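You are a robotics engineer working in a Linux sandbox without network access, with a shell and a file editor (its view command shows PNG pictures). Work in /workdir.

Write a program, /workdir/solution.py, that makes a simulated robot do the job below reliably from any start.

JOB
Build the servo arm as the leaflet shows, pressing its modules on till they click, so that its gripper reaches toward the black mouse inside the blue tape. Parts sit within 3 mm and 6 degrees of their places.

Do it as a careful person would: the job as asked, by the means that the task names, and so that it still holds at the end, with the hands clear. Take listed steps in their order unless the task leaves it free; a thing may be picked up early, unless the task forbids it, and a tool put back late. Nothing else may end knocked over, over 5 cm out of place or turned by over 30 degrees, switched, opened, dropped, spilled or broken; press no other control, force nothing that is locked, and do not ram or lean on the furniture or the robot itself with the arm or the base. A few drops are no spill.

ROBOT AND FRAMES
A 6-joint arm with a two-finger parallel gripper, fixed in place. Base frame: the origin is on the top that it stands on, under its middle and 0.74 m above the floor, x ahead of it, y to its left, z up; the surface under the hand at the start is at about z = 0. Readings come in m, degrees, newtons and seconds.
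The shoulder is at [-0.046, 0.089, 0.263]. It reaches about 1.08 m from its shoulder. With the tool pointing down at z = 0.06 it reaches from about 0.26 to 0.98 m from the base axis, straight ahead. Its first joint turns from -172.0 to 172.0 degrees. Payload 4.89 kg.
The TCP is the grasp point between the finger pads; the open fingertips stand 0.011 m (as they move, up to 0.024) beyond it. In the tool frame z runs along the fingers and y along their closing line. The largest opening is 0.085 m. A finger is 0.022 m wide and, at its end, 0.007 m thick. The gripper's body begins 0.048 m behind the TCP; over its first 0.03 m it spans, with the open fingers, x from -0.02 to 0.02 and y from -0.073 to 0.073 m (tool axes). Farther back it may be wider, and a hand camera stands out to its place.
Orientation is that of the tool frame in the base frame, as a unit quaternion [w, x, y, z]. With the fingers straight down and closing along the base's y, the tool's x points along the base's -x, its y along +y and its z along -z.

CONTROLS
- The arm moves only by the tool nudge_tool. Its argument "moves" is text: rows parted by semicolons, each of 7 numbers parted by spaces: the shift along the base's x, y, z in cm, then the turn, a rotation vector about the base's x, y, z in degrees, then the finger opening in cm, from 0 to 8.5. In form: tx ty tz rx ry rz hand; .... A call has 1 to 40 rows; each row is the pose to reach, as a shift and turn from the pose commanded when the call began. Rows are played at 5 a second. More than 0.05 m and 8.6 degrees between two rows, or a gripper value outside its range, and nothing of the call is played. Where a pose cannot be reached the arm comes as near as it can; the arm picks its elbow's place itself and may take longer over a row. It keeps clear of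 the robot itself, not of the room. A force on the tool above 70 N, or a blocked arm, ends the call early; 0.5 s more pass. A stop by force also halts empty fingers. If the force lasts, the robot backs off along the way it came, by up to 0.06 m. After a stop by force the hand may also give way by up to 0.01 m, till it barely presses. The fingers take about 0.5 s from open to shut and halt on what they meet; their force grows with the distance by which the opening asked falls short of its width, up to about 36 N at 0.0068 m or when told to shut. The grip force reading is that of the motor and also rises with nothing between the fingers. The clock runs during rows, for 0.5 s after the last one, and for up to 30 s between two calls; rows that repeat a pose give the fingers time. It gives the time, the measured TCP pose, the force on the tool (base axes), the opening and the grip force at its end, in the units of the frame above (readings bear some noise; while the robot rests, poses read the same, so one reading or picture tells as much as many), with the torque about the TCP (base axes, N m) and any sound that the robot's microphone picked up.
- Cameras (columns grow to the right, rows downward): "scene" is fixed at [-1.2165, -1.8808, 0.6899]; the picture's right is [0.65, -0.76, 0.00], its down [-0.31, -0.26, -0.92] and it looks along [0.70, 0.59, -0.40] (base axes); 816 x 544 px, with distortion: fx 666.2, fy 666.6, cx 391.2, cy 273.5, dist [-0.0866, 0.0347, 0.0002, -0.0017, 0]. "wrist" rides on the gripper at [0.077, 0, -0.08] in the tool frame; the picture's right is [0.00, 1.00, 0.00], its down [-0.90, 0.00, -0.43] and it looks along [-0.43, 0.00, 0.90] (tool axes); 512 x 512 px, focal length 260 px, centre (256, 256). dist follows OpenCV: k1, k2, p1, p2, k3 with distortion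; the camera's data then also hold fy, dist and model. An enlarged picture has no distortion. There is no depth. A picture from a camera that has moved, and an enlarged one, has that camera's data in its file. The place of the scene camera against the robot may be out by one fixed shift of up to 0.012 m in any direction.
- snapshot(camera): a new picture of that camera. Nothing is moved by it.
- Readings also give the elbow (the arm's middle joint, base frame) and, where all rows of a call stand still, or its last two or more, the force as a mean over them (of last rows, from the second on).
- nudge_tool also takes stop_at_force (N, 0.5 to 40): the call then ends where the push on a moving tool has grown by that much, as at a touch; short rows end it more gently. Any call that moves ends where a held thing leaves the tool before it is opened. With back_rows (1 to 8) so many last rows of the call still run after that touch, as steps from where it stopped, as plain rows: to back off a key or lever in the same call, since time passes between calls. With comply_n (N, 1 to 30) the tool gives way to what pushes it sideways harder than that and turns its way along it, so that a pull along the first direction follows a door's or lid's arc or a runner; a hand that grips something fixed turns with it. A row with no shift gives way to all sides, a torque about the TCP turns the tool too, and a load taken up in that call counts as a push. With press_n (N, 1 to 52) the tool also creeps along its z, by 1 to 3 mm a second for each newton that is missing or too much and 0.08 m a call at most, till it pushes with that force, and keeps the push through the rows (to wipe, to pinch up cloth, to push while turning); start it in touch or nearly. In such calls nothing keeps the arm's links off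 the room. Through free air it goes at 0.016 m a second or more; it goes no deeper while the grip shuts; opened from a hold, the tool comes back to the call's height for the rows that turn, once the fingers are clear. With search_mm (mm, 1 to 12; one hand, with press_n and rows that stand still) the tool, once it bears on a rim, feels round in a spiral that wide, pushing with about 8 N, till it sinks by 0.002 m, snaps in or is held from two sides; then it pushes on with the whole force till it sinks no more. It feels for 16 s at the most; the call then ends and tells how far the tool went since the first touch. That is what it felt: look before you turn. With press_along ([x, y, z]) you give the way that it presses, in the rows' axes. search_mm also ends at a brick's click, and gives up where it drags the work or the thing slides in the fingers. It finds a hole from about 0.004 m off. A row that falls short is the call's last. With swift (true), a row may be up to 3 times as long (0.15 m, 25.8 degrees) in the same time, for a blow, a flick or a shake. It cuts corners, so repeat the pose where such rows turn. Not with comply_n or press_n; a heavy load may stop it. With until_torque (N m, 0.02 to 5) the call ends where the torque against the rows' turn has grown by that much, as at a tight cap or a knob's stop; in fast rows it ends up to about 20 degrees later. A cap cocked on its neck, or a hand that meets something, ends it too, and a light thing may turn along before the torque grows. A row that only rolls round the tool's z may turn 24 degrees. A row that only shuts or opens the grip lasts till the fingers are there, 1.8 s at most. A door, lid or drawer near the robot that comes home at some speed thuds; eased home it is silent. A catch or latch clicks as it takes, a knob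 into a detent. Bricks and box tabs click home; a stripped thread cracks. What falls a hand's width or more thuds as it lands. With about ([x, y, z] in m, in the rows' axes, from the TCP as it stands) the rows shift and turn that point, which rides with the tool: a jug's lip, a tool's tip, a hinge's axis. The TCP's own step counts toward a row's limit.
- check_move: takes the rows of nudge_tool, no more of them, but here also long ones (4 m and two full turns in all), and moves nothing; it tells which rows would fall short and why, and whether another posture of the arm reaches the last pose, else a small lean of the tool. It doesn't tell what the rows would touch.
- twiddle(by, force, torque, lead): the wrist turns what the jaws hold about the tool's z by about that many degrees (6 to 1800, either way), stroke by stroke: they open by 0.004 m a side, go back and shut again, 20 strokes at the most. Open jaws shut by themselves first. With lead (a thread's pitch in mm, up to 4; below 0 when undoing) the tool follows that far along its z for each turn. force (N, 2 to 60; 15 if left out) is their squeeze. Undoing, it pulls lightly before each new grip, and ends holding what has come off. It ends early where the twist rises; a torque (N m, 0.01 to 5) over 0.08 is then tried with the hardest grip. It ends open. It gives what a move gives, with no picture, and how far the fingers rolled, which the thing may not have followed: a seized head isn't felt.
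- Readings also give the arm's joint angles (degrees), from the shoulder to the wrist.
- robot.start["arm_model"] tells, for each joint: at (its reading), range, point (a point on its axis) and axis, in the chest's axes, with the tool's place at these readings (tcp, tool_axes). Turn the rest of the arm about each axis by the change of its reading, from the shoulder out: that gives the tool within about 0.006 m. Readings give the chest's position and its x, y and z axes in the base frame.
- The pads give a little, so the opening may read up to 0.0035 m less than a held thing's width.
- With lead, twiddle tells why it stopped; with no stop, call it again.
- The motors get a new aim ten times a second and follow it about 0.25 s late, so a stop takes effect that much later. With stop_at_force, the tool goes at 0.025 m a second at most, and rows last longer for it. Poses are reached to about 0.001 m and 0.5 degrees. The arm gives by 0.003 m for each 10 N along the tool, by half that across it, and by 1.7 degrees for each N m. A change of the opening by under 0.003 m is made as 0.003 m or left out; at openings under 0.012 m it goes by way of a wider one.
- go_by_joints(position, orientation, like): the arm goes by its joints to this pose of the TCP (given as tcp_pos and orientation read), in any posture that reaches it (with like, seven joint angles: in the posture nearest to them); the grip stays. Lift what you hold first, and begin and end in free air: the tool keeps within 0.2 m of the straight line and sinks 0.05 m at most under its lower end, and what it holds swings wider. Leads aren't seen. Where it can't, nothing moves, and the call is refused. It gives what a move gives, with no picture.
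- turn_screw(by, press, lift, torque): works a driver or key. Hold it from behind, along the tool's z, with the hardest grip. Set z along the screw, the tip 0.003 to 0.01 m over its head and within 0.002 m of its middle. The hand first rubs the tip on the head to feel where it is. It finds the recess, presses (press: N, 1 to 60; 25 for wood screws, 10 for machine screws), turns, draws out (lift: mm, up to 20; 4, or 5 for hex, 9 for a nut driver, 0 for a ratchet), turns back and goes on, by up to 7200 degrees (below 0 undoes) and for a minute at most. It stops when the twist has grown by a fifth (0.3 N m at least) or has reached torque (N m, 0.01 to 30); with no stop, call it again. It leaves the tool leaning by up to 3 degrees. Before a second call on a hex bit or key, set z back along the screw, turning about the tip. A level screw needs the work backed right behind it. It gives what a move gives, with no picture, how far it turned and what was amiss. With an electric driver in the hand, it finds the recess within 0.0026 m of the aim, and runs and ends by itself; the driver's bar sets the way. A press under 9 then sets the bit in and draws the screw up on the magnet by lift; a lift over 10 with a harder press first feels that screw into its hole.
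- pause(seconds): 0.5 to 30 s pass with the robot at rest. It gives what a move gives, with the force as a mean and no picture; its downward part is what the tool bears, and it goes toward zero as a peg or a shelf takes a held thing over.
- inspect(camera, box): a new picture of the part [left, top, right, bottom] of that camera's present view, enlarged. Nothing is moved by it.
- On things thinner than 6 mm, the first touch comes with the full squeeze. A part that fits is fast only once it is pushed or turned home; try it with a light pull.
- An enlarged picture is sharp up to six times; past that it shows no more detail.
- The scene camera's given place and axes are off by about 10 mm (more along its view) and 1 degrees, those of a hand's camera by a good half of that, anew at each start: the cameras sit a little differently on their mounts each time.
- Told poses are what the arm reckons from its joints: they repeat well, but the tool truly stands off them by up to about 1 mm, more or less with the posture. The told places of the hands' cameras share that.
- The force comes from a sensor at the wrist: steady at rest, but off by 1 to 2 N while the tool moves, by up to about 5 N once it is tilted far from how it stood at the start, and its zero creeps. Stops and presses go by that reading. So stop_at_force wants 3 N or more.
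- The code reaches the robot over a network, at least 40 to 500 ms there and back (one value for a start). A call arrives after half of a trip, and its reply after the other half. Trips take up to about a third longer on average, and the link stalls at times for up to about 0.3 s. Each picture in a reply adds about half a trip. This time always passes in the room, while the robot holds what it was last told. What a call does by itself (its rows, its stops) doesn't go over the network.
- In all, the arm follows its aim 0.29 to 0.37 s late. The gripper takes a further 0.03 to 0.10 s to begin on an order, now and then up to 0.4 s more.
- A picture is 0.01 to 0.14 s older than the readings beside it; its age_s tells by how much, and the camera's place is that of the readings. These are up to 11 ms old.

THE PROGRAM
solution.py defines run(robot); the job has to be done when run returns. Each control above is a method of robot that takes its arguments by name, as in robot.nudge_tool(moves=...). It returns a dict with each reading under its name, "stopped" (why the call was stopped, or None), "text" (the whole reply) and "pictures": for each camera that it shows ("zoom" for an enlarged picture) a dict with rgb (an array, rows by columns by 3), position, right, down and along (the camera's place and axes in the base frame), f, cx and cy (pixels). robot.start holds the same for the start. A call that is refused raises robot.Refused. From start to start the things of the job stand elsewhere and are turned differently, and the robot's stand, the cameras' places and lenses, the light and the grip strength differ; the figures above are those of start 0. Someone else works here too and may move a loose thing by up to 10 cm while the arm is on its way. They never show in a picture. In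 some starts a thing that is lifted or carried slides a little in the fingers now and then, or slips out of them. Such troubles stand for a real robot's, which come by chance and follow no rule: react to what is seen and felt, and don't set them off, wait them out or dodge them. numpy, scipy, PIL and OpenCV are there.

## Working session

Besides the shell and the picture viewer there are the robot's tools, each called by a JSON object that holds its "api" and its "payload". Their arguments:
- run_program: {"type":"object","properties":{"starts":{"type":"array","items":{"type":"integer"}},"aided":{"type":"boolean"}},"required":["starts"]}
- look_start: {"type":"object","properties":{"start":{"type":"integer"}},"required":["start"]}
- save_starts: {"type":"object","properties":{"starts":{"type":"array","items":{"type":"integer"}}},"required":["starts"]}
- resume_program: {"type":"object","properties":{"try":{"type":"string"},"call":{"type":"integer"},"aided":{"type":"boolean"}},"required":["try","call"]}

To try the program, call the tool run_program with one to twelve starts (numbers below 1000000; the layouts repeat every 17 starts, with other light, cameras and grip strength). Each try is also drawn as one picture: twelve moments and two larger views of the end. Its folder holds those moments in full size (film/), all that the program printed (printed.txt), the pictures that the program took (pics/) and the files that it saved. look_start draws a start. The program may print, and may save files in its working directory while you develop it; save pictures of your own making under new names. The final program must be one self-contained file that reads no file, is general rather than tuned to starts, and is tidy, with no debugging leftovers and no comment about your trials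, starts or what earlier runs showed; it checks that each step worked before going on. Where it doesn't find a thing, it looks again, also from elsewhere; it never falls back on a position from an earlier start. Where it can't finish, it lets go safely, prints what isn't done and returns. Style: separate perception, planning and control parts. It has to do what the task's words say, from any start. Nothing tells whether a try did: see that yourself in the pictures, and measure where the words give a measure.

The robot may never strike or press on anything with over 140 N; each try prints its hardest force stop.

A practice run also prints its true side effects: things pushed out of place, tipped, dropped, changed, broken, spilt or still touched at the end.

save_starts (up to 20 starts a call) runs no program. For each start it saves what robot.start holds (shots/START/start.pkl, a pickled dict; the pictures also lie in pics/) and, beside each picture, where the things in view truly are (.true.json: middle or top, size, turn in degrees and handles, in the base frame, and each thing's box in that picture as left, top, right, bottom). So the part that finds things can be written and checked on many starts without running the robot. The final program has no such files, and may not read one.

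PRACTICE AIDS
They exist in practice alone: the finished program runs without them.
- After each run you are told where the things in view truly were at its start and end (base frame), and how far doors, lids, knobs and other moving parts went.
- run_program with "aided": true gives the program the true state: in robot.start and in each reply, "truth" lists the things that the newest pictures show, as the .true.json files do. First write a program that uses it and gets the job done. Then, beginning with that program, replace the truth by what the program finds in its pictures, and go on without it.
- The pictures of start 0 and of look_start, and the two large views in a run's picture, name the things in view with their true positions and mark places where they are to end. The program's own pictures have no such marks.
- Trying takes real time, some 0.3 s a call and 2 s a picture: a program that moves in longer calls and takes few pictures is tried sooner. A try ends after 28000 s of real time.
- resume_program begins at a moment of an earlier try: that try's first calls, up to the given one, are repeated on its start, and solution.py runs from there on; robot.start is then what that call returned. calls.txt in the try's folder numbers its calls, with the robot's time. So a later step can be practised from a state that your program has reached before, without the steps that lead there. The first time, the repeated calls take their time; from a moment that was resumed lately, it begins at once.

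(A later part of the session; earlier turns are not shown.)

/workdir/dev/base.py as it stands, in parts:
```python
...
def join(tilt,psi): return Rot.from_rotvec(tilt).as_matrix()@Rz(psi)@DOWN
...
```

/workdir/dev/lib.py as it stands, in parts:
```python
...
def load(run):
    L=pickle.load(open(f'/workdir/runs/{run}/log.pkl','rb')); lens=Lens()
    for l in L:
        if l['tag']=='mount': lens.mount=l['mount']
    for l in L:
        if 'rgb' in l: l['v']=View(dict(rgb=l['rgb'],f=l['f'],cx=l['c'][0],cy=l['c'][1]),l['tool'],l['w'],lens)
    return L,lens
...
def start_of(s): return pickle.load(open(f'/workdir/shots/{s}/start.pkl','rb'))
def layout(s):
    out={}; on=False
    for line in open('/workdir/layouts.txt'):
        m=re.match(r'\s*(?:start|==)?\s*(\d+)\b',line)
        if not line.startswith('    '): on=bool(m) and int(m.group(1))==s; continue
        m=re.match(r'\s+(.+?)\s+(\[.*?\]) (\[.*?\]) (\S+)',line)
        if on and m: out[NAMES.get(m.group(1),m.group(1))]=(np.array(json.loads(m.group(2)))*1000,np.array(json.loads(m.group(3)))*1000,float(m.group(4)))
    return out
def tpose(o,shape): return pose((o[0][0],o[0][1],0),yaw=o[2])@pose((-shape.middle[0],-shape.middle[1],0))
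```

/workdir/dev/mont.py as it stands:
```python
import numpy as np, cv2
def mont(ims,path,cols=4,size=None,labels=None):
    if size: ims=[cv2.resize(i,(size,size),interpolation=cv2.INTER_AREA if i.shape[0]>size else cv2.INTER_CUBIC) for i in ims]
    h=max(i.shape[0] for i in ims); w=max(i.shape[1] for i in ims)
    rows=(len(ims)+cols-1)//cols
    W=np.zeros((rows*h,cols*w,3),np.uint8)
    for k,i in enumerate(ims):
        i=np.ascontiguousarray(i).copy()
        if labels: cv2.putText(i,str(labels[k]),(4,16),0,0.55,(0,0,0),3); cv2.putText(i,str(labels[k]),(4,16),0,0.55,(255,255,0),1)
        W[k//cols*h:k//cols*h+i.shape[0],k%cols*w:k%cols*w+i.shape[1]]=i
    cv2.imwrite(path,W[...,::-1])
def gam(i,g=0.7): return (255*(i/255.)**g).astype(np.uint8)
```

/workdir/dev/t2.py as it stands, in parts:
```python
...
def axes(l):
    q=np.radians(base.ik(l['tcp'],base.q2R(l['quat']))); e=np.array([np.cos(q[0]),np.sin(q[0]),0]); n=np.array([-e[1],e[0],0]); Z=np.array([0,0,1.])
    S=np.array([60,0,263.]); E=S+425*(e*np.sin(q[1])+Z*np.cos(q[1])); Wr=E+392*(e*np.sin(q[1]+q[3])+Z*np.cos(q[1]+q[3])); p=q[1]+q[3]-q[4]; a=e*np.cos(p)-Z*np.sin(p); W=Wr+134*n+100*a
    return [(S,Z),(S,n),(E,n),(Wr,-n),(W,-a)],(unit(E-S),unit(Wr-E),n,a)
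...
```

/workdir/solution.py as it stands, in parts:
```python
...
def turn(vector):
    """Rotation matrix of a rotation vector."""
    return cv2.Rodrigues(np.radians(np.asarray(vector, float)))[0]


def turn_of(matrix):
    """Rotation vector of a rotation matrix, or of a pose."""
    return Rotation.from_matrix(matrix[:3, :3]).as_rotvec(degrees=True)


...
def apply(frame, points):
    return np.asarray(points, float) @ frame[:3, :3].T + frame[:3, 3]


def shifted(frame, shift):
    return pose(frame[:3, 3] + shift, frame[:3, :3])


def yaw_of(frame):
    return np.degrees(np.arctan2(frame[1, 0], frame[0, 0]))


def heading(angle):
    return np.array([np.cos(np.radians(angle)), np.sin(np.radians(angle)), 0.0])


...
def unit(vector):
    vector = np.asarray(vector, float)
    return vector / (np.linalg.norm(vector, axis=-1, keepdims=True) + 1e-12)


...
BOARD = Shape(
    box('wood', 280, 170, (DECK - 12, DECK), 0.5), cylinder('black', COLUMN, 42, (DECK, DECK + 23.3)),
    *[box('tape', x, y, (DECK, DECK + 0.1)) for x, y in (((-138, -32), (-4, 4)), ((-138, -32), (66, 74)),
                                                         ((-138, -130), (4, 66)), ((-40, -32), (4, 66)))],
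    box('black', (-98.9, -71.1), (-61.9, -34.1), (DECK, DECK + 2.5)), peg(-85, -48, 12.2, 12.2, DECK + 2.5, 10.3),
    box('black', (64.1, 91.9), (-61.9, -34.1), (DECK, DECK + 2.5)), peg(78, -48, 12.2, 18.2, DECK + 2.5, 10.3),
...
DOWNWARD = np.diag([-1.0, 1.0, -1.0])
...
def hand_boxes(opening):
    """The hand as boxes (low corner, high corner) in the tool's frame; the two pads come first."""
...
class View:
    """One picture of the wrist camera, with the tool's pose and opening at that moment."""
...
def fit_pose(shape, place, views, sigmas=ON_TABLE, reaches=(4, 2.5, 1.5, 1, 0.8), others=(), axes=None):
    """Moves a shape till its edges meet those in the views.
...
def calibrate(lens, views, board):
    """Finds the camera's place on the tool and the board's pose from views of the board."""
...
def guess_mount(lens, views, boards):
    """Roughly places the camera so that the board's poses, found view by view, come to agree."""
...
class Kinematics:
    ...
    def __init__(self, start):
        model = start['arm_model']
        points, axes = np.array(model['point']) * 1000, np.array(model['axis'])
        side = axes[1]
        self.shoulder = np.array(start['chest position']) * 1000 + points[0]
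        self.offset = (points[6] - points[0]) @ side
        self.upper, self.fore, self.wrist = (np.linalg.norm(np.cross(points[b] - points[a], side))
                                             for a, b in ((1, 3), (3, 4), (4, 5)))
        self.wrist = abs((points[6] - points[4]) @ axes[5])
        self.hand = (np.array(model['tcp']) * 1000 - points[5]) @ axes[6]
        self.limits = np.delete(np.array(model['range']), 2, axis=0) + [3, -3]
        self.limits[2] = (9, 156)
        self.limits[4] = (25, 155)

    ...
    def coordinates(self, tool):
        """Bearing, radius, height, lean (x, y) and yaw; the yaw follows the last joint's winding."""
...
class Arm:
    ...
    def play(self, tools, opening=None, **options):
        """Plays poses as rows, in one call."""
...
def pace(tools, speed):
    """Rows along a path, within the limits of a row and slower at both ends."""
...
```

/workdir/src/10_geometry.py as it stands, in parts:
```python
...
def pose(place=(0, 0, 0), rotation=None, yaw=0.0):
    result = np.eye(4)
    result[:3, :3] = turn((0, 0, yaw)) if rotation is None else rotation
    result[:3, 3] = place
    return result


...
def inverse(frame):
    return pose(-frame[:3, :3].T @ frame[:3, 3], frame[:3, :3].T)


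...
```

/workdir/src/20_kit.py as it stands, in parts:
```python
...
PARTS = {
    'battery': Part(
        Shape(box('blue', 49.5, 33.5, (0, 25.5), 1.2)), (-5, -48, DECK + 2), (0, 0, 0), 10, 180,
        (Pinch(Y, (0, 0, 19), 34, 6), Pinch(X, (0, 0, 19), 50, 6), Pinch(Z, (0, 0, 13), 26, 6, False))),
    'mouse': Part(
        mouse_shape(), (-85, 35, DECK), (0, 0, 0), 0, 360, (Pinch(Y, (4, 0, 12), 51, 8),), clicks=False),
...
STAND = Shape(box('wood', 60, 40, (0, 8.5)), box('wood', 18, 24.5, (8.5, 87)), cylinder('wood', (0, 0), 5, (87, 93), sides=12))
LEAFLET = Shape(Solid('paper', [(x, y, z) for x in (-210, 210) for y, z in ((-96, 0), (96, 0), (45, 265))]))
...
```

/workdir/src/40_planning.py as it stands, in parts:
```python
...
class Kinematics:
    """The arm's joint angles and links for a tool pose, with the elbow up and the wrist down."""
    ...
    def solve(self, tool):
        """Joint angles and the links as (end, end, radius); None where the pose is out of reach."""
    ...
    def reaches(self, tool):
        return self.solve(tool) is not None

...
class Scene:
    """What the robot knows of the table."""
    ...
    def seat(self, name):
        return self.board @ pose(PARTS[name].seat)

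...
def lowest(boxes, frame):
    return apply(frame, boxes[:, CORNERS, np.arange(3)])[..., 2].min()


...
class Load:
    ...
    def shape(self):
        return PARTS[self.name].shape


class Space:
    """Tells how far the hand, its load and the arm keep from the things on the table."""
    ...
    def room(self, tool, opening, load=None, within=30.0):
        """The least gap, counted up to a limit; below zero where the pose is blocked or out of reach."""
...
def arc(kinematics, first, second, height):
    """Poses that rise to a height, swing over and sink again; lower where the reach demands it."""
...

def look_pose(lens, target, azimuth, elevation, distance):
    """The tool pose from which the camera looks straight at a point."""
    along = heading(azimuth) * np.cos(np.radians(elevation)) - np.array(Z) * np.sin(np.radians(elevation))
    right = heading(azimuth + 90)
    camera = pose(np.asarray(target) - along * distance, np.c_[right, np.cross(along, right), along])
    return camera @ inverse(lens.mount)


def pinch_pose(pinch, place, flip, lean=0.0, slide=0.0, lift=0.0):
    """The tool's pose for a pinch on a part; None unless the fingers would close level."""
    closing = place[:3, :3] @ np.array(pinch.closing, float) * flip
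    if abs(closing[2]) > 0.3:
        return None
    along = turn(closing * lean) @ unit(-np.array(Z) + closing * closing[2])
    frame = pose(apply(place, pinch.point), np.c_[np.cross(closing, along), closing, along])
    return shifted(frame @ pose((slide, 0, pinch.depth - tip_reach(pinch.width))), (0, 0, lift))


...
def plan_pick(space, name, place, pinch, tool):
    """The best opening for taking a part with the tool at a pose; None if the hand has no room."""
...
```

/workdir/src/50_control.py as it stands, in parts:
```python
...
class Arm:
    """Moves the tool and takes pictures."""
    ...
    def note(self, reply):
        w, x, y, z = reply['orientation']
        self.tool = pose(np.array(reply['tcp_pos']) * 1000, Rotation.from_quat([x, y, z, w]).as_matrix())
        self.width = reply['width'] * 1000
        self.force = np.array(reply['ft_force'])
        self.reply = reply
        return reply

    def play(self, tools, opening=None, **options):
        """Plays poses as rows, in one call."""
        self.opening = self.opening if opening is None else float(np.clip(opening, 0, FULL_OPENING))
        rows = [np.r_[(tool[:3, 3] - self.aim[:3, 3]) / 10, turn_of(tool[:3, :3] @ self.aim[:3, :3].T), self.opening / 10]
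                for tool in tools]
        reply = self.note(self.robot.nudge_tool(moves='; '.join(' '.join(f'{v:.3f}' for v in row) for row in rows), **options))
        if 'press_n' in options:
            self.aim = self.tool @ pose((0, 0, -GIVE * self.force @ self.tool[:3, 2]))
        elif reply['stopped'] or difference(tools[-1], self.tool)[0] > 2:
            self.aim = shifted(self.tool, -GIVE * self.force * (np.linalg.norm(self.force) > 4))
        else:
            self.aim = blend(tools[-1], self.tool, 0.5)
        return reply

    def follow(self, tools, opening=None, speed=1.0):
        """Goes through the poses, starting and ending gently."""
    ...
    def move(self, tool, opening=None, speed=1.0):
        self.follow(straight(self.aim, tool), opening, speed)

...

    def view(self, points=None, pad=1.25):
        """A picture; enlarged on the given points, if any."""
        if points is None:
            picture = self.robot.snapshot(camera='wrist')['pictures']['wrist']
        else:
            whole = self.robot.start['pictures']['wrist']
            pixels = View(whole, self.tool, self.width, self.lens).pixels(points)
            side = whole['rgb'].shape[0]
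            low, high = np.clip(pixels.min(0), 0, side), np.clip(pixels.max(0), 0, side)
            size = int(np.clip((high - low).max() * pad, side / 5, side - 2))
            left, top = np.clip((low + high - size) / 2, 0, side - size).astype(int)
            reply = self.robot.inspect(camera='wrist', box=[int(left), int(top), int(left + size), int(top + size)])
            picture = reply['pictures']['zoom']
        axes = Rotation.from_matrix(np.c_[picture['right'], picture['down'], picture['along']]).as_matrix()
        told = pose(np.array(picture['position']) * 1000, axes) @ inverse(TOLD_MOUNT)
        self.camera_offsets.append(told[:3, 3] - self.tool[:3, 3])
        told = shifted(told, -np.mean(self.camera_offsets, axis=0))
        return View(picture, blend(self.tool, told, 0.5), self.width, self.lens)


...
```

View /workdir/pics/a.png

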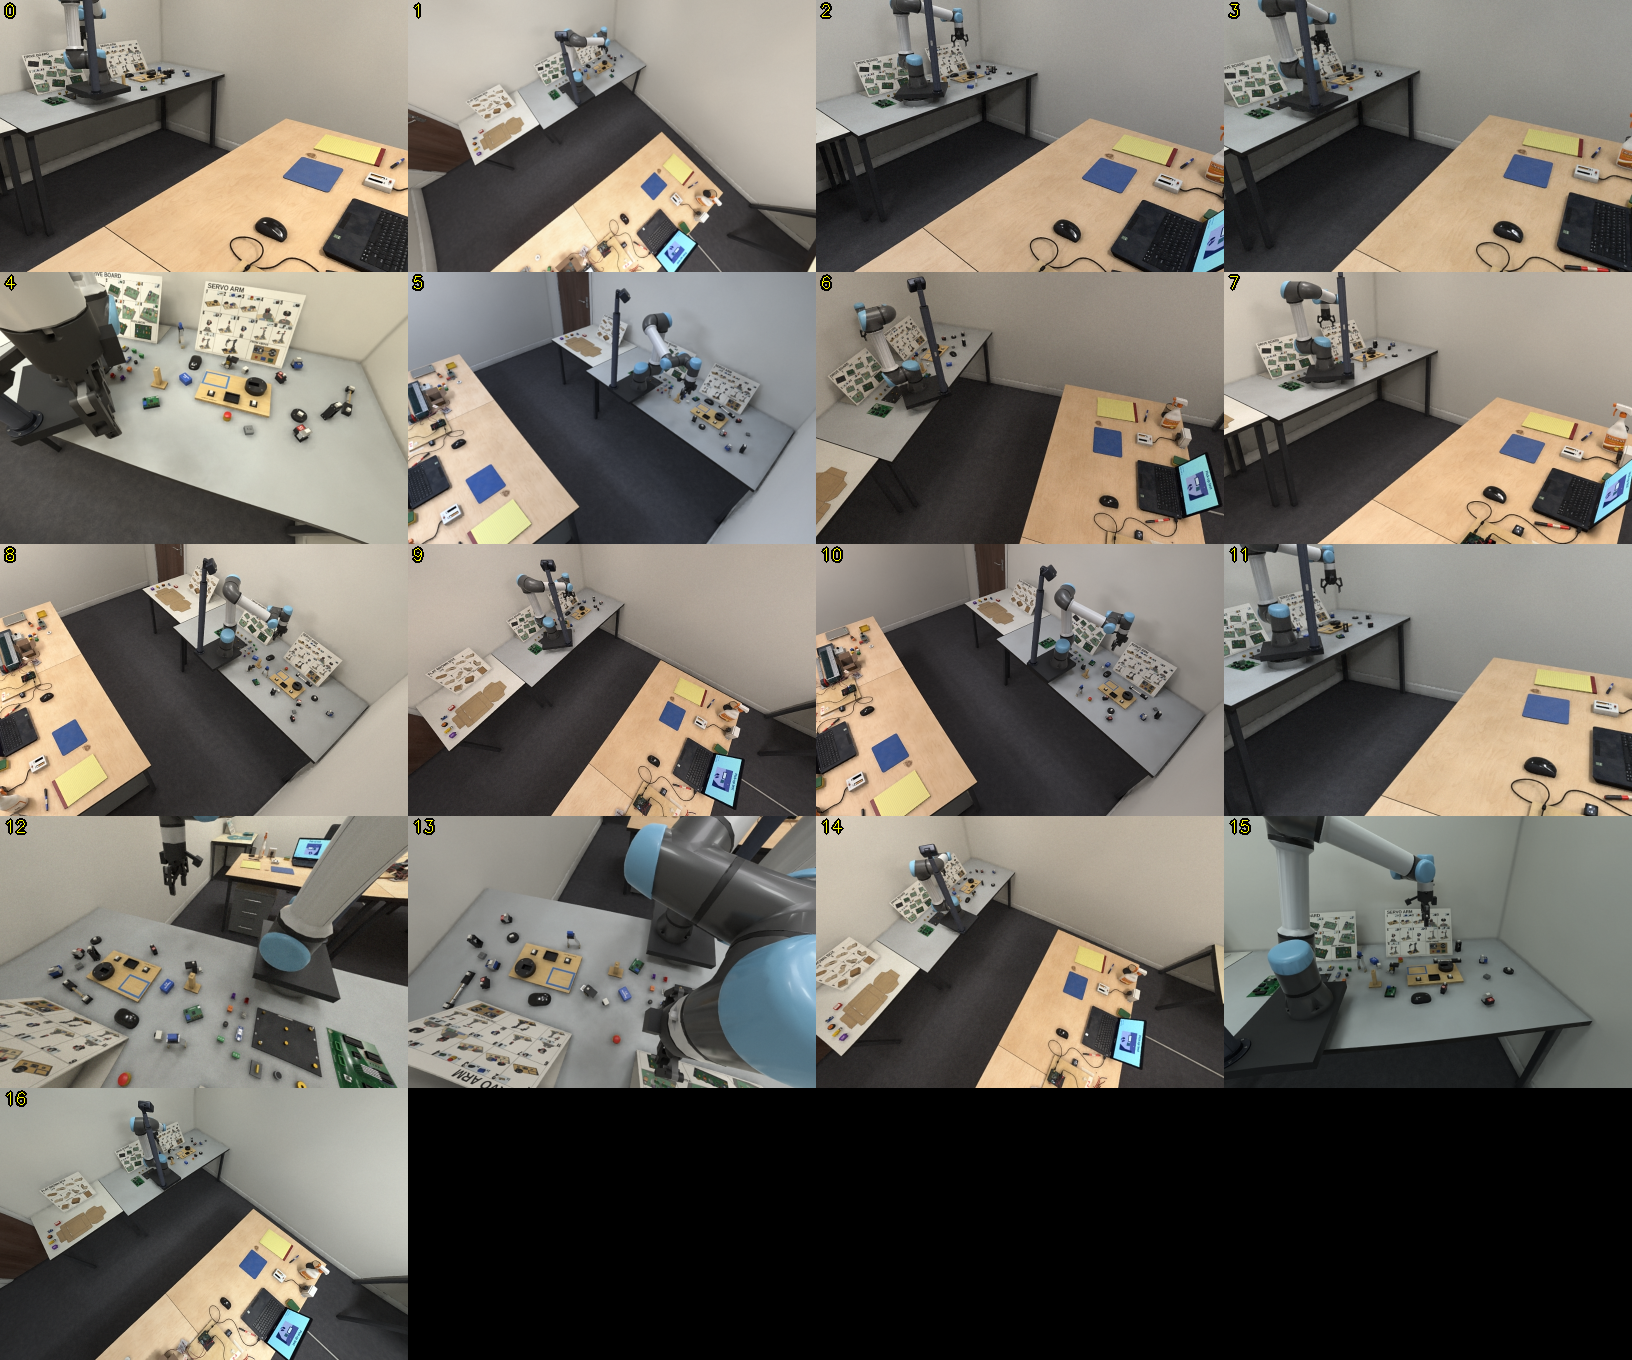

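```bash
cd /workdir; python - <<'E'
exec(open('/workdir/dev/lib.py').read())
st=start_of(10); kin=Kinematics(st)
lay=layout(10); sc=Scene(board=pose((555,219.4,0)))
sc.loose['wrist servo']=tpose(((180,213),0,-74),PARTS['wrist servo'].shape)
sc.loose['forearm']=tpose(((664,379),0,1),PARTS['forearm'].shape)
sc.fixtures=[(STAND,pose((255,165,0))),(LEAFLET,pose((563,532,0),yaw=2))]
for n in list(PARTS)[:9]: sc.built[n]=pose(PARTS[n].seat)
for n in ('forearm','wrist servo'):
    sp=Space(kin,sc,n); p=PARTS[n].pinches[0]
    for flip in (1,-1):
        t=pinch_pose(p,sc.loose[n],flip); s=kin.solve(t)
        print(n,flip,t[:3,3],s and s[0],sp.room(t,p.width+8),plan_pick(sp,n,sc.loose[n],p,t) is not None)
        e=sc.seat(n)@inverse(sc.loose[n])@t; s=kin.solve(e); print('   end',s and s[0],sp.room(e,p.width+8))
        kin.limits[2]=(0,164); s=kin.solve(t); print(s and s[0]); kin.limits[2]=(9,156)
E
```

```text
forearm 1 [702.99 379.68  26.2 ] [ 20.23  52.33  78.17 130.51  90.    19.23] -0.031581744533873746 False
   end [ 11.66  22.27  94.99 117.26  90.    11.66] 3.2999999999555953
[ 20.23  52.33  78.17 130.51  90.    19.23]
forearm -1 [702.99 379.68  26.2 ] [  20.23   52.33   78.17  130.51   90.   -160.77] -0.031581744533873746 False
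   end [  11.66   22.27   94.99  117.26   90.   -168.34] 3.2999999999555953
[  20.23   52.33   78.17  130.51   90.   -160.77]
wrist servo 1 [186.89 188.97  68.7 ] None -100.0 False
   end [ 14.19   8.96 110.29 119.25  90.    14.19] 30.0
None
wrist servo -1 [186.89 188.97  68.7 ] None -100.0 False
   end [  14.19    8.96  110.29  119.25   90.   -165.81] 30.0
None
```

```bash
cd /workdir; python - <<'E'
p='src/40_planning.py'; s=open(p).read()
a=s.index('def look_pose('); b=s.index('def pinch_pose(')
s=s[:a]+'''def attitude(yaw, toward=0.0, lean=0.0):
    """The tool's axes: turned by a yaw, and leaning so that the fingers point toward a bearing."""
    return turn(heading(toward - 90) * lean) @ turn((0, 0, yaw)) @ DOWNWARD


def look_pose(lens, target, axes, distance):
    """The tool's pose from which the camera sees a point straight along the fingers, clear of them."""
    return pose(np.asarray(target) - axes[:, 2] * distance - axes @ lens.mount[:3, 3], axes)


'''+s[b:]
open(p,'w').write(s)
p='src/50_control.py'; s=open(p).read()
a=s.index('    def view('); b=s.index("        axes = Rotation.from_matrix(np.c_[picture")
s=s[:a]+'''    def view(self, points=None, pad=1.25, window=None):
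        """A picture; enlarged on the given points or window, if any."""
        if points is not None:
            whole = self.robot.start['pictures']['wrist']
            pixels = View(whole, self.tool, self.width, self.lens).pixels(points)
            side = whole['rgb'].shape[0]
            low, high = np.clip(pixels.min(0), 0, side), np.clip(pixels.max(0), 0, side)
            size = int(np.clip((high - low).max() * pad, side / 5, side - 2))
            left, top = np.clip((low + high - size) / 2, 0, side - size)
            window = (left, top, left + size, top + size)
        if window is None:
            picture = self.robot.snapshot(camera='wrist')['pictures']['wrist']
        else:
            picture = self.robot.inspect(camera='wrist', box=[int(v) for v in window])['pictures']['zoom']
'''+s[b:]
open(p,'w').write(s)
E
cat > dev/collect.py <<'E'

import pickle
NAMES={'arm battery':'battery','black mouse':'mouse','servo controller':'controller','red stop button':'stop button','blue elbow servo':'elbow servo','forearm tube':'forearm','small gripper':'gripper','white camera':'camera'}
def truth_pose(o,shape): return pose((o['centre'][0]*1000,o['centre'][1]*1000,0),yaw=o['yaw'])@pose((-shape.middle[0],-shape.middle[1],0))
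def run(robot):
    np.set_printoptions(suppress=True,precision=2,linewidth=200)
    arm=Arm(robot); kin=Kinematics(robot.start); scene=Scene(); LOG=[]; TR={}
    def truth(rep):
        for o in rep.get('truth',[]) or []: TR[NAMES.get(o['name'],o['name'])]=o
        return rep
    ins=robot.inspect; sn=robot.snapshot
    robot.inspect=lambda **k: truth(ins(**k)); robot.snapshot=lambda **k: truth(sn(**k))
    def view(tag,pts=None,window=None,**k):
        v=arm.view(pts,window=window); LOG.append(dict(tag=tag,rgb=v.rgb,f=v.focal,c=v.centre+0.5,tool=v.tool,w=v.opening,**k)); return v
    def go(t): arm.follow(arc(kin,arm.aim,t,max(arm.aim[2,3],t[2,3])),85)
    def bearing(p): return np.degrees(np.arctan2(*(p-kin.shoulder)[1::-1]))
    truth(robot.start)
    try:
        arm.move(shifted(arm.aim,(0,0,400-arm.aim[2,3])))
        for b in (0,):
            go(pose(np.r_[kin.shoulder[:2]+330*heading(b)[:2],420],attitude(b,b,20))); view('first')
        B=truth_pose(TR['arm base board'],BOARD); c=B[:3,3]; br=bearing(c); vs=[]
        for yaw,toward,lean in ((0,0,0),(0,0,30),(80,70,25),(130,0,15),(-70,-70,20),(-130,0,10)):
            t=look_pose(arm.lens,c,attitude(br+yaw,br+toward,lean),440)
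            if not kin.reaches(t): print('skip',yaw); continue
            print(yaw,apply(inverse(B),t[:3,3]),lowest(hand_boxes(85),t))
            go(t); vs.append(view('cal',apply(B,BOARD.points)))
        bs=[fit_pose(BOARD,B,[v],(20,20,20,.1,.1,5),(18,14,10,7,5,3,2)).place for v in vs]
        s=calibrate(arm.lens,vs,guess_mount(arm.lens,vs,bs)); B=s.place
        print('board',B[:3,3],yaw_of(B),turn_of(B),s.support,'mount',arm.lens.mount[:3,3])
        LOG.append(dict(tag='mount',mount=arm.lens.mount,board=B))
        for i,x in enumerate((-400,-200,0,200,400)):
            for y in (-200,0,200)[::1 if i%2 else -1]:
                c=apply(B,(x,y,0)); br=bearing(c)
                if np.hypot(*(c-kin.shoulder)[:2])<170: continue
                for lean in (0,10,20,30,40):
                    t=look_pose(arm.lens,c,attitude(br+(100 if y<0 else -100 if y>0 else 100),br,lean),470/np.cos(np.radians(lean))**.7)
                    if kin.reaches(t): break
                else: print('skip',x,y); continue
                print(x,y,lean,apply(inverse(B),t[:3,3]),lowest(hand_boxes(85),t))
                go(t); view('wide'); view('survey',window=(120,0,392,272))
    finally:
        LOG.append(dict(tag='truth',truth=TR)); pickle.dump(LOG,open('log.pkl','wb'))
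E
cat src/[1-5]*.py dev/collect.py > solution.py
```

```text
(no output)
```

{"api": "run_program", "payload": {"starts": [15], "aided": true}}

```text
start 15: the program crashed; ended at 40 s after 20 calls; force stops 0; side effects: none; picture: runs/010_start15/film.png
truly, at the start (base frame, m): arm battery middle [0.225, 0.432, 0.013], turned -52.0 degrees; black mouse middle [0.469, 0.091, 0.016], turned -177.0 degrees; servo controller middle [0.332, 0.15, 0.012], turned 82.0 degrees; red stop button middle [0.382, 0.428, 0.013], turned -42.0 degrees; base servo middle [0.581, 0.133, 0.024], turned 56.0 degrees; turntable middle [0.977, 0.248, 0.012], turned 168.0 degrees; shoulder servo middle [0.754, 0.035, 0.024], turned -77.0 degrees; upper arm link middle [0.765, 0.519, 0.039], turned -67.0 degrees; blue elbow servo middle [0.873, 0.361, 0.024], turned -19.0 degrees; forearm tube middle [0.661, 0.392, 0.013], turned -3.0 degrees; counterweight middle [0.83, 0.209, 0.008], turned 120.0 degrees; wrist servo middle [0.338, 0.319, 0.033], turned -13.0 degrees; small gripper middle [0.168, 0.356, 0.06], turned 52.0 degrees; white camera middle [0.257, 0.373, 0.013], turned 8.0 degrees; arm base board middle [0.555, 0.27, 0.019], turned 0.0 degrees; arm leaflet middle [0.508, 0.569, 0.133], turned -2.0 degrees
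truly, at the end (base frame, m): arm battery middle [0.225, 0.432, 0.013], turned -52.0 degrees; black mouse middle [0.469, 0.091, 0.016], turned -177.0 degrees; servo controller middle [0.332, 0.15, 0.012], turned 82.0 degrees; red stop button middle [0.382, 0.428, 0.013], turned -42.0 degrees; base servo middle [0.581, 0.133, 0.024], turned 56.0 degrees; turntable middle [0.977, 0.248, 0.012], turned 168.0 degrees; shoulder servo middle [0.754, 0.035, 0.024], turned -77.0 degrees; upper arm link middle [0.765, 0.519, 0.039], turned -67.0 degrees; blue elbow servo middle [0.873, 0.361, 0.024], turned -19.0 degrees; forearm tube middle [0.661, 0.392, 0.013], turned -3.0 degrees; counterweight middle [0.83, 0.209, 0.008], turned 120.0 degrees; wrist servo middle [0.338, 0.319, 0.033], turned -13.0 degrees; small gripper middle [0.168, 0.356, 0.06], turned 52.0 degrees; white camera middle [0.257, 0.373, 0.013], turned 8.0 degrees; green terminal block middle [0.097, 0.355, 0.011], turned 0.0 degrees; round buzzer middle [0.095, 0.305, 0.009], turned 0.0 degrees
0 [ 67.6   36.86 360.  ] 348.9921568627451
0 [-99.49 -54.25 350.27] 335.23607356466096
80 [ -0.74 -84.48 358.32] 340.09401571738766
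130 [-152.02  -15.7   334.92] 312.5470134921773
-70 [-38.08  33.57 364.62] 350.51868397557394
-130 [ -69.44 -105.05  345.94] 327.216607800602
board [554.76 269.97   0.36] -0.22793069673348604 [-0.02  0.03 -0.23] [0.95 0.92 0.94 0.98 0.93 0.98] mount [ 74.99   2.72 -80.53]
-400 200 0 [-331.29  170.17  389.5 ] 378.96946204142984
-400 0 0 [-473.86   14.3   389.44] 379.0407571858999
Traceback (most recent call last):
  File "solution.py", line 1041, in run
    go(t); view('wide'); view('survey',window=(120,0,392,272))
    ~~^^^
  File "solution.py", line 1015, in go
    def go(t): arm.follow(arc(kin,arm.aim,t,max(arm.aim[2,3],t[2,3])),85)
               ~~~~~~~~~~^^^^^^^^^^^^^^^^^^^^^^^^^^^^^^^^^^^^^^^^^^^^^^^^
  File "solution.py", line 944, in follow
    raise Trouble('the arm fell short of its aim')
<run_path>.Trouble: the arm fell short of its aim
```

```bash
cd /workdir; cp solution.py /tmp/collect_sol.py; tail -4 runs/010_start15/calls.txt; cat src/[1-5]*.py > solution.py; cat >> solution.py <<'E'
def run(robot):
    np.set_printoptions(suppress=True,precision=1,linewidth=200)
    arm=Arm(robot); print(robot.start['text'])
    import pickle
    st=pickle.load(open('/workdir/shots/15/start.pkl','rb')) if 'arm_model' not in robot.start else robot.start
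    kin=Kinematics(st)
    print(kin.solve(arm.tool))
    def chk(t):
        rows=[np.r_[(x[:3,3]-arm.aim[:3,3])/10,turn_of(x[:3,:3]@arm.aim[:3,:3].T),8.5] for x in arc(kin,arm.aim,t,max(t[2,3],arm.aim[2,3]))]
        rows=rows[::-1][::len(rows)//40+1][::-1]
        r=robot.check_move(moves='; '.join(' '.join(f'{v:.3f}' for v in row) for row in rows)); return r['text'].replace('\n',' | ')[:420]
    for r in (170,200,230,260,300):
        for z in (390,):
            for y in (0,90,160,-90,-160):
                t=pose(np.r_[kin.shoulder[:2]+r*heading(40)[:2],z],attitude(40+y))
                s=kin.solve(t); print(r,z,y,s and s[0],chk(t) if s and arc(kin,arm.aim,t,400) else '')
E
```

```text
17 35.9 s snapshot
18 36.2 s inspect
19 39.3 s nudge_tool
20 40.3 s nudge_tool
```

{"api": "resume_program", "payload": {"try": "010_start15", "call": 15}}

```text
start 15: the program ran to its end; ended at 36 s after 24 calls; force stops 0; side effects: none; picture: runs/011_start15/film.png
truly, at the start (base frame, m): arm battery middle [0.225, 0.432, 0.013], turned -52.0 degrees; black mouse middle [0.469, 0.091, 0.016], turned -177.0 degrees; servo controller middle [0.332, 0.15, 0.012], turned 82.0 degrees; red stop button middle [0.382, 0.428, 0.013], turned -42.0 degrees; base servo middle [0.581, 0.133, 0.024], turned 56.0 degrees; turntable middle [0.977, 0.248, 0.012], turned 168.0 degrees; shoulder servo middle [0.754, 0.035, 0.024], turned -77.0 degrees; upper arm link middle [0.765, 0.519, 0.039], turned -67.0 degrees; blue elbow servo middle [0.873, 0.361, 0.024], turned -19.0 degrees; forearm tube middle [0.661, 0.392, 0.013], turned -3.0 degrees; counterweight middle [0.83, 0.209, 0.008], turned 120.0 degrees; wrist servo middle [0.338, 0.319, 0.033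], turned -13.0 degrees; small gripper middle [0.168, 0.356, 0.06], turned 52.0 degrees; white camera middle [0.257, 0.373, 0.013], turned 8.0 degrees; arm base board middle [0.555, 0.27, 0.019], turned 0.0 degrees; arm leaflet middle [0.508, 0.569, 0.133], turned -2.0 degrees
truly, at the end (base frame, m): arm battery middle [0.225, 0.432, 0.013], turned -52.0 degrees; black mouse middle [0.469, 0.091, 0.016], turned -177.0 degrees; servo controller middle [0.332, 0.15, 0.012], turned 82.0 degrees; red stop button middle [0.382, 0.428, 0.013], turned -42.0 degrees; base servo middle [0.581, 0.133, 0.024], turned 56.0 degrees; turntable middle [0.977, 0.248, 0.012], turned 168.0 degrees; shoulder servo middle [0.754, 0.035, 0.024], turned -77.0 degrees; upper arm link middle [0.765, 0.519, 0.039], turned -67.0 degrees; blue elbow servo middle [0.873, 0.361, 0.024], turned -19.0 degrees; forearm tube middle [0.661, 0.392, 0.013], turned -3.0 degrees; counterweight middle [0.83, 0.209, 0.008], turned 120.0 degrees; wrist servo middle [0.338, 0.319, 0.033], turned -13.0 degrees; small gripper middle [0.168, 0.356, 0.06], turned 52.0 degrees; white camera middle [0.257, 0.373, 0.013], turned 8.0 degrees; arm base board middle [0.555, 0.27, 0.019], turned 0.0 degrees; wooden gripper stand middle [0.255, 0.215, 0.047], turned 0.0 degrees
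ry row is in reach
170 390 90 [ -12.1  -58.   126.5   68.5   90.  -142.1] would fall short: row 18, 19, 20, 21, 22 (row 18: joint 6 at its end (1 is at the shoulder); short by 0.004 m and 100.0 degrees; another posture of the arm reaches the last pose)
170 390 160 [-12.1 -58.  126.5  68.5  90.  147.9] every row is in reach
170 390 -90 [-12.1 -58.  126.5  68.5  90.   37.9] every row is in reach
170 390 -160 [-12.1 -58.  126.5  68.5  90.  107.9] every row is in reach
200 390 0 [ -2.1 -51.  126.   75.   90.  -42.1] every row is in reach
200 390 90 [  -2.1  -51.   126.    75.    90.  -132.1] would fall short: row 18, 19, 20, 21, 22 (row 18: joint 6 at its end (1 is at the shoulder); short by 0.004 m and 104.0 degrees; another posture of the arm reaches the last pose)
200 390 160 [ -2.1 -51.  126.   75.   90.  157.9] every row is in reach
200 390 -90 [ -2.1 -51.  126.   75.   90.   47.9] every row is in reach
200 390 -160 [ -2.1 -51.  126.   75.   90.  117.9] every row is in reach
230 390 0 [  4.3 -44.8 124.9  80.1  90.  -35.7] every row is in reach
230 390 90 [   4.3  -44.8  124.9   80.1   90.  -125.7] would fall short: row 18, 19, 20, 21, 22 (row 18: joint 6 at its end (1 is at the shoulder); short by 0.004 m and 107.0 degrees; another posture of the arm reaches the last pose)
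230 390 160 [  4.3 -44.8 124.9  80.1  90.  164.3] every row is in reach
230 390 -90 [  4.3 -44.8 124.9  80.1  90.   54.3] every row is in reach
230 390 -160 [  4.3 -44.8 124.9  80.1  90.  124.3] every row is in reach
260 390 0 [  9.  -39.  123.3  84.3  90.  -31. ] every row is in reach
260 390 90 [   9.   -39.   123.3   84.3   90.  -121. ] would fall short: row 18, 19, 20, 21, 22 (row 18: joint 6 at its end (1 is at the shoulder); short by 0.004 m and 110.0 degrees; another posture of the arm reaches the last pose)
260 390 160 [  9.  -39.  123.3  84.3  90.  169. ] every row is in reach
260 390 -90 [  9.  -39.  123.3  84.3  90.   59. ] every row is in reach
260 390 -160 [  9.  -39.  123.3  84.3  90.  129. ] every row is in reach
300 390 0 [ 13.5 -31.7 120.6  88.9  90.  -26.5] every row is in reach
300 390 90 [  13.5  -31.7  120.6   88.9   90.  -116.5] would fall short: row 18, 19, 20, 21, 22 (row 18: joint 6 at its end (1 is at the shoulder); short by 0.004 m and 113.0 degrees; another posture of the arm reaches the last pose)
300 390 160 None 
300 390 -90 [ 13.5 -31.7 120.6  88.9  90.   63.5] every row is in reach
300 390 -160 [ 13.5 -31.7 120.6  88.9  90.  133.5] every row is in reach
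```

```bash
cd /workdir; python - <<'E'
p='src/50_control.py'; s=open(p).read()
a=s.index("        rows = [np.r_[(tool[:3, 3] - self.aim"); b=s.index("        reply = self.note(self.robot.nudge_tool")
s=s[:a]+'''        rows, spin = [], np.zeros(3)
        for tool in tools:
            short = turn_of(tool[:3, :3] @ self.aim[:3, :3].T)
            spin = min((short, short - 360 * unit(short)), key=lambda way: np.linalg.norm(way - spin))
            rows.append(np.r_[(tool[:3, 3] - self.aim[:3, 3]) / 10, spin, self.opening / 10])
'''+s[b:]
open(p,'w').write(s)
E
cat src/[1-5]*.py dev/collect.py > solution.py
```

```text
(no output)
```

{"api": "run_program", "payload": {"starts": [15], "aided": true}}

```text
start 15: the program crashed; ended at 40 s after 20 calls; force stops 0; side effects: none; picture: runs/012_start15/film.png
truly, at the start (base frame, m): arm battery middle [0.225, 0.432, 0.013], turned -52.0 degrees; black mouse middle [0.469, 0.091, 0.016], turned -177.0 degrees; servo controller middle [0.332, 0.15, 0.012], turned 82.0 degrees; red stop button middle [0.382, 0.428, 0.013], turned -42.0 degrees; base servo middle [0.581, 0.133, 0.024], turned 56.0 degrees; turntable middle [0.977, 0.248, 0.012], turned 168.0 degrees; shoulder servo middle [0.754, 0.035, 0.024], turned -77.0 degrees; upper arm link middle [0.765, 0.519, 0.039], turned -67.0 degrees; blue elbow servo middle [0.873, 0.361, 0.024], turned -19.0 degrees; forearm tube middle [0.661, 0.392, 0.013], turned -3.0 degrees; counterweight middle [0.83, 0.209, 0.008], turned 120.0 degrees; wrist servo middle [0.338, 0.319, 0.033], turned -13.0 degrees; small gripper middle [0.168, 0.356, 0.06], turned 52.0 degrees; white camera middle [0.257, 0.373, 0.013], turned 8.0 degrees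; arm base board middle [0.555, 0.27, 0.019], turned 0.0 degrees; arm leaflet middle [0.508, 0.569, 0.133], turned -2.0 degrees
truly, at the end (base frame, m): arm battery middle [0.225, 0.432, 0.013], turned -52.0 degrees; black mouse middle [0.469, 0.091, 0.016], turned -177.0 degrees; servo controller middle [0.332, 0.15, 0.012], turned 82.0 degrees; red stop button middle [0.382, 0.428, 0.013], turned -42.0 degrees; base servo middle [0.581, 0.133, 0.024], turned 56.0 degrees; turntable middle [0.977, 0.248, 0.012], turned 168.0 degrees; shoulder servo middle [0.754, 0.035, 0.024], turned -77.0 degrees; upper arm link middle [0.765, 0.519, 0.039], turned -67.0 degrees; blue elbow servo middle [0.873, 0.361, 0.024], turned -19.0 degrees; forearm tube middle [0.661, 0.392, 0.013], turned -3.0 degrees; counterweight middle [0.83, 0.209, 0.008], turned 120.0 degrees; wrist servo middle [0.338, 0.319, 0.033], turned -13.0 degrees; small gripper middle [0.168, 0.356, 0.06], turned 52.0 degrees; white camera middle [0.257, 0.373, 0.013], turned 8.0 degrees; green terminal block middle [0.097, 0.355, 0.011], turned 0.0 degrees; round buzzer middle [0.095, 0.305, 0.009], turned 0.0 degrees
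0 [ 67.6   36.86 360.  ] 348.9921568627451
0 [-99.49 -54.25 350.27] 335.23607356466096
80 [ -0.74 -84.48 358.32] 340.09401571738766
130 [-152.02  -15.7   334.92] 312.5470134921773
-70 [-38.08  33.57 364.62] 350.51868397557394
-130 [ -69.44 -105.05  345.94] 327.216607800602
board [554.54 270.03   0.91] -0.12483582217979622 [-0.    0.07 -0.12] [0.95 0.91 0.95 0.99 0.91 0.98] mount [ 74.93   2.39 -81.03]
-400 200 0 [-331.52  170.56  389.05] 379.34997078754554
-400 0 0 [-474.08   14.23  388.88] 379.35609691620505
Traceback (most recent call last):
  File "solution.py", line 1044, in run
    go(t); view('wide'); view('survey',window=(120,0,392,272))
    ~~^^^
  File "solution.py", line 1018, in go
    def go(t): arm.follow(arc(kin,arm.aim,t,max(arm.aim[2,3],t[2,3])),85)
               ~~~~~~~~~~^^^^^^^^^^^^^^^^^^^^^^^^^^^^^^^^^^^^^^^^^^^^^^^^
  File "solution.py", line 947, in follow
    raise Trouble('the arm fell short of its aim')
<run_path>.Trouble: the arm fell short of its aim
```

```bash
cd /workdir; cat src/[1-5]*.py > solution.py; cat >> solution.py <<'E'
def run(robot):
    np.set_printoptions(suppress=True,precision=1,linewidth=200)
    arm=Arm(robot); print(robot.start['text'])
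    kin=Kinematics(robot.start)
    B=pose((554.5,270,0)); c=apply(B,(-400,0,0)); br=np.degrees(np.arctan2(*(c-kin.shoulder)[1::-1]))
    t=look_pose(arm.lens,c,attitude(br+100),470)
    print(kin.solve(arm.tool)[0],kin.solve(t)[0],kin.coordinates(arm.tool),kin.coordinates(t))
    w=arc(kin,arm.aim,t,390); rows=pace([arm.aim]+w,1); print(len(rows),[kin.solve(x)[0][5].round() for x in rows])
    print(arm.play(rows[:40])['text'])
E
```

```text
(no output)
```

{"api": "resume_program", "payload": {"try": "012_start15", "call": 16}}

```text
start 15: the program ran to its end; ended at 39 s after 1 calls; force stops 0; side effects: none; picture: runs/013_start15/film.png
truly, at the start (base frame, m): arm battery middle [0.225, 0.432, 0.013], turned -52.0 degrees; black mouse middle [0.469, 0.091, 0.016], turned -177.0 degrees; servo controller middle [0.332, 0.15, 0.012], turned 82.0 degrees; red stop button middle [0.382, 0.428, 0.013], turned -42.0 degrees; base servo middle [0.581, 0.133, 0.024], turned 56.0 degrees; turntable middle [0.977, 0.248, 0.012], turned 168.0 degrees; shoulder servo middle [0.754, 0.035, 0.024], turned -77.0 degrees; upper arm link middle [0.765, 0.519, 0.039], turned -67.0 degrees; blue elbow servo middle [0.873, 0.361, 0.024], turned -19.0 degrees; forearm tube middle [0.661, 0.392, 0.013], turned -3.0 degrees; counterweight middle [0.83, 0.209, 0.008], turned 120.0 degrees; wrist servo middle [0.338, 0.319, 0.033], turned -13.0 degrees; small gripper middle [0.168, 0.356, 0.06], turned 52.0 degrees; white camera middle [0.257, 0.373, 0.013], turned 8.0 degrees; arm base board middle [0.555, 0.27, 0.019], turned 0.0 degrees; arm leaflet middle [0.508, 0.569, 0.133], turned -2.0 degrees
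truly, at the end (base frame, m): arm battery middle [0.225, 0.432, 0.013], turned -52.0 degrees; black mouse middle [0.469, 0.091, 0.016], turned -177.0 degrees; servo controller middle [0.332, 0.15, 0.012], turned 82.0 degrees; red stop button middle [0.382, 0.428, 0.013], turned -42.0 degrees; base servo middle [0.581, 0.133, 0.024], turned 56.0 degrees; turntable middle [0.977, 0.248, 0.012], turned 168.0 degrees; shoulder servo middle [0.754, 0.035, 0.024], turned -77.0 degrees; upper arm link middle [0.765, 0.519, 0.039], turned -67.0 degrees; blue elbow servo middle [0.873, 0.361, 0.024], turned -19.0 degrees; forearm tube middle [0.661, 0.392, 0.013], turned -3.0 degrees; counterweight middle [0.83, 0.209, 0.008], turned 120.0 degrees; wrist servo middle [0.338, 0.319, 0.033], turned -13.0 degrees; small gripper middle [0.168, 0.356, 0.06], turned 52.0 degrees; white camera middle [0.257, 0.373, 0.013], turned 8.0 degrees; green terminal block middle [0.097, 0.355, 0.011], turned 0.0 degrees; round buzzer middle [0.095, 0.305, 0.009], turned 0.0 degrees
time_s: 35.6
tcp_pos: [0.2232, 0.441, 0.3906]
orientation: [0.003, 0.186, 0.983, 0.0]
ft_force: [0.3, 0.1, 0.2]
mean force: [0.02, 0.15, 0.19]
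ft_torque: [-0.01, 0.05, 0.0]
width: 0.0852
grip_force: 0.1
joint angles: [53.2, -5.1, 0.0, 103.0, 98.1, 90.2, 74.6]
elbow: [0.0319, -0.026, 0.686]
joints allow a turn about the tool's z of: [100.0, -250.0]
chest position: [0.0, 0.0001, 0.263]
chest axes: [[1.0, 0.0, 0.0], [0.0, 1.0, 0.0], [0.0, 0.0, 1.0]]
[ 53.3  -5.1 103.   98.1  90.3  74.7] [  58.   -34.8  121.9   87.1   90.  -112.7] [ 69.7 470.1 390.6  -0.1  -0.3 -21.4] [ 86.2 282.9 390.    0.   -0.  170.7]
26 [np.float64(72.0), np.float64(66.0), np.float64(58.0), np.float64(51.0), np.float64(43.0), np.float64(36.0), np.float64(28.0), np.float64(21.0), np.float64(13.0), np.float64(5.0), np.float64(-2.0), np.float64(-10.0), np.float64(-17.0), np.float64(-25.0), np.float64(-33.0), np.float64(-40.0), np.float64(-48.0), np.float64(-56.0), np.float64(-64.0), np.float64(-72.0), np.float64(-79.0), np.float64(-87.0), np.float64(-95.0), np.float64(-103.0), np.float64(-110.0), np.float64(-113.0)]
time_s: 38.6
tcp_pos: [0.1543, 0.3848, 0.3901]
orientation: [0.0, -0.457, 0.889, -0.003]
ft_force: [0.3, 0.1, 0.2]
ft_torque: [-0.01, 0.05, 0.0]
width: 0.0852
grip_force: 0.0
joint angles: [56.7, -15.9, 0.0, 111.7, 95.7, 90.3, 2.2]
elbow: [-0.0099, -0.0929, 0.672]
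out of reach, approached as far as the arm can: row 11 (row 11: the arm would meet the robot's body; short by 0.005 m and 4.0 degrees)
joints allow a turn about the tool's z of: [170.0, -170.0]
chest position: [0.0, 0.0001, 0.263]
chest axes: [[1.0, 0.0, 0.0], [0.0, 1.0, 0.0], [0.0, 0.0, 1.0]]
```

```bash
cd /workdir; cat src/[1-5]*.py > solution.py; cat >> solution.py <<'E'
import re
def run(robot):
    np.set_printoptions(suppress=True,precision=0,linewidth=200)
    arm=Arm(robot); kin=Kinematics(robot.start); kin.limits[2]=(5,163)
    for z in (420,250,40):
      for b in (-60,-30,0,20,35,50,60,70,80,90,105):
        ts=[pose(np.r_[kin.shoulder[:2]+550*heading(x)[:2],400],attitude(x)) for x in np.linspace(70,b,5)]
        ts+=[pose(np.r_[kin.shoulder[:2]+r*heading(b)[:2],z],attitude(b)) for r in range(550,150,-12)]
        ts=[t for t in ts if kin.reaches(t)]
        rows=[np.r_[(x[:3,3]-arm.aim[:3,3])/10,turn_of(x[:3,:3]@arm.aim[:3,:3].T),8.5] for x in ts]
        tx=robot.check_move(moves='; '.join(' '.join(f'{v:.3f}' for v in row) for row in rows))['text']
        m=re.search(r'\(row (\d+): ([^;]*)',tx)
        if m: t=ts[int(m.group(1))-1]; j,l=kin.solve(t); print(z,b,m.group(2),'r',np.hypot(*(t[:3,3]-kin.shoulder)[:2]).round(),j,l[1][0],l[1][1])
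        else: print(z,b,'ok to',np.hypot(*(ts[-1][:3,3]-kin.shoulder)[:2]).round(),kin.solve(ts[-1])[0])
E
```

```text
(no output)
```

{"api": "resume_program", "payload": {"try": "012_start15", "call": 16}}

```text
start 15: the program ran to its end; ended at 43 s after 33 calls; force stops 0; side effects: none; picture: runs/014_start15/film.png
truly, at the start (base frame, m): arm battery middle [0.225, 0.432, 0.013], turned -52.0 degrees; black mouse middle [0.469, 0.091, 0.016], turned -177.0 degrees; servo controller middle [0.332, 0.15, 0.012], turned 82.0 degrees; red stop button middle [0.382, 0.428, 0.013], turned -42.0 degrees; base servo middle [0.581, 0.133, 0.024], turned 56.0 degrees; turntable middle [0.977, 0.248, 0.012], turned 168.0 degrees; shoulder servo middle [0.754, 0.035, 0.024], turned -77.0 degrees; upper arm link middle [0.765, 0.519, 0.039], turned -67.0 degrees; blue elbow servo middle [0.873, 0.361, 0.024], turned -19.0 degrees; forearm tube middle [0.661, 0.392, 0.013], turned -3.0 degrees; counterweight middle [0.83, 0.209, 0.008], turned 120.0 degrees; wrist servo middle [0.338, 0.319, 0.033], turned -13.0 degrees; small gripper middle [0.168, 0.356, 0.06], turned 52.0 degrees; white camera middle [0.257, 0.373, 0.013], turned 8.0 degrees; arm base board middle [0.555, 0.27, 0.019], turned 0.0 degrees; arm leaflet middle [0.508, 0.569, 0.133], turned -2.0 degrees
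truly, at the end (base frame, m): arm battery middle [0.225, 0.432, 0.013], turned -52.0 degrees; black mouse middle [0.469, 0.091, 0.016], turned -177.0 degrees; servo controller middle [0.332, 0.15, 0.012], turned 82.0 degrees; red stop button middle [0.382, 0.428, 0.013], turned -42.0 degrees; base servo middle [0.581, 0.133, 0.024], turned 56.0 degrees; turntable middle [0.977, 0.248, 0.012], turned 168.0 degrees; shoulder servo middle [0.754, 0.035, 0.024], turned -77.0 degrees; upper arm link middle [0.765, 0.519, 0.039], turned -67.0 degrees; blue elbow servo middle [0.873, 0.361, 0.024], turned -19.0 degrees; forearm tube middle [0.661, 0.392, 0.013], turned -3.0 degrees; counterweight middle [0.83, 0.209, 0.008], turned 120.0 degrees; wrist servo middle [0.338, 0.319, 0.033], turned -13.0 degrees; small gripper middle [0.168, 0.356, 0.06], turned 52.0 degrees; white camera middle [0.257, 0.373, 0.013], turned 8.0 degrees; green terminal block middle [0.097, 0.355, 0.011], turned 0.0 degrees; round buzzer middle [0.095, 0.305, 0.009], turned 0.0 degrees
250 -30 the arm would meet the robot's body r 178.0 [-79. -62. 148.  86.  90. -49.] [-12. 367. 465.] [119. 393. 465.]
250 0 the arm would meet the robot's body r 178.0 [-49. -62. 148.  86.  90. -49.] [-186.  282.  465.] [-85. 370. 465.]
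250 20 the arm would meet the robot's body r 178.0 [-29. -62. 148.  86.  90. -49.] [-268.  181.  465.] [-203.  298.  465.]
250 35 the arm would meet the robot's body r 178.0 [-14. -62. 148.  86.  90. -49.] [-303.   90.  465.] [-271.  220.  465.]
250 50 the arm would meet the robot's body r 178.0 [  1. -62. 148.  86.  90. -49.] [-314.   -7.  465.] [-317.  127.  465.]
250 60 the arm would meet the robot's body r 322.0 [ 35. -23. 137. 115.  90. -25.] [-73. -95. 655.] [-151.   15.  655.]
250 70 the arm would meet the robot's body r 346.0 [ 47. -18. 135. 117.  90. -23.] [-30. -97. 667.] [-128.   -6.  667.]
250 80 the arm would meet the robot's body r 346.0 [ 57. -18. 135. 117.  90. -23.] [ -11. -111.  667.] [-124.  -38.  667.]
250 90 the arm would meet the robot's body r 346.0 [ 67. -18. 135. 117.  90. -23.] [   9. -121.  667.] [-115.  -69.  667.]
250 105 the arm would meet the robot's body r 310.0 [ 79. -25. 139. 113.  90. -26.] [  27. -177.  648.] [-105. -152.  648.]
40 -60 the arm would meet the robot's body r 274.0 [-89.  15. 161. 176.  90. -29.] [  61. -111.  673.] [ 195. -110.  673.]
40 -30 the arm would meet the robot's body r 274.0 [-59.  15. 161. 176.  90. -29.] [117. -96. 673.] [232. -27. 673.]
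40 0 the arm would meet the robot's body r 274.0 [-29.  15. 161. 176.  90. -29.] [157. -55. 673.] [223.  62. 673.]
40 20 the arm would meet the robot's body r 274.0 [ -9.  15. 161. 176.  90. -29.] [170. -18. 673.] [192. 114. 673.]
40 35 the arm would meet the robot's body r 274.0 [  6.  15. 161. 176.  90. -29.] [171.  11. 673.] [158. 145. 673.]
40 50 the arm would meet the robot's body r 274.0 [ 21.  15. 161. 176.  90. -29.] [164.  40. 673.] [117. 165. 673.]
40 60 the arm would meet the robot's body r 274.0 [ 31.  15. 161. 176.  90. -29.] [156.  57. 673.] [ 88. 172. 673.]
40 70 the arm would meet the robot's body r 274.0 [ 41.  15. 161. 176.  90. -29.] [145.  73. 673.] [ 57. 175. 673.]
40 80 the arm would meet the robot's body r 274.0 [ 51.  15. 161. 176.  90. -29.] [131.  86. 673.] [ 27. 171. 673.]
40 90 the arm would meet the robot's body r 274.0 [ 61.  15. 161. 176.  90. -29.] [115.  97. 673.] [ -2. 163. 673.]
40 105 the arm would meet the robot's body r 274.0 [ 76.  15. 161. 176.  90. -29.] [ 88. 108. 673.] [-42. 141. 673.]
```

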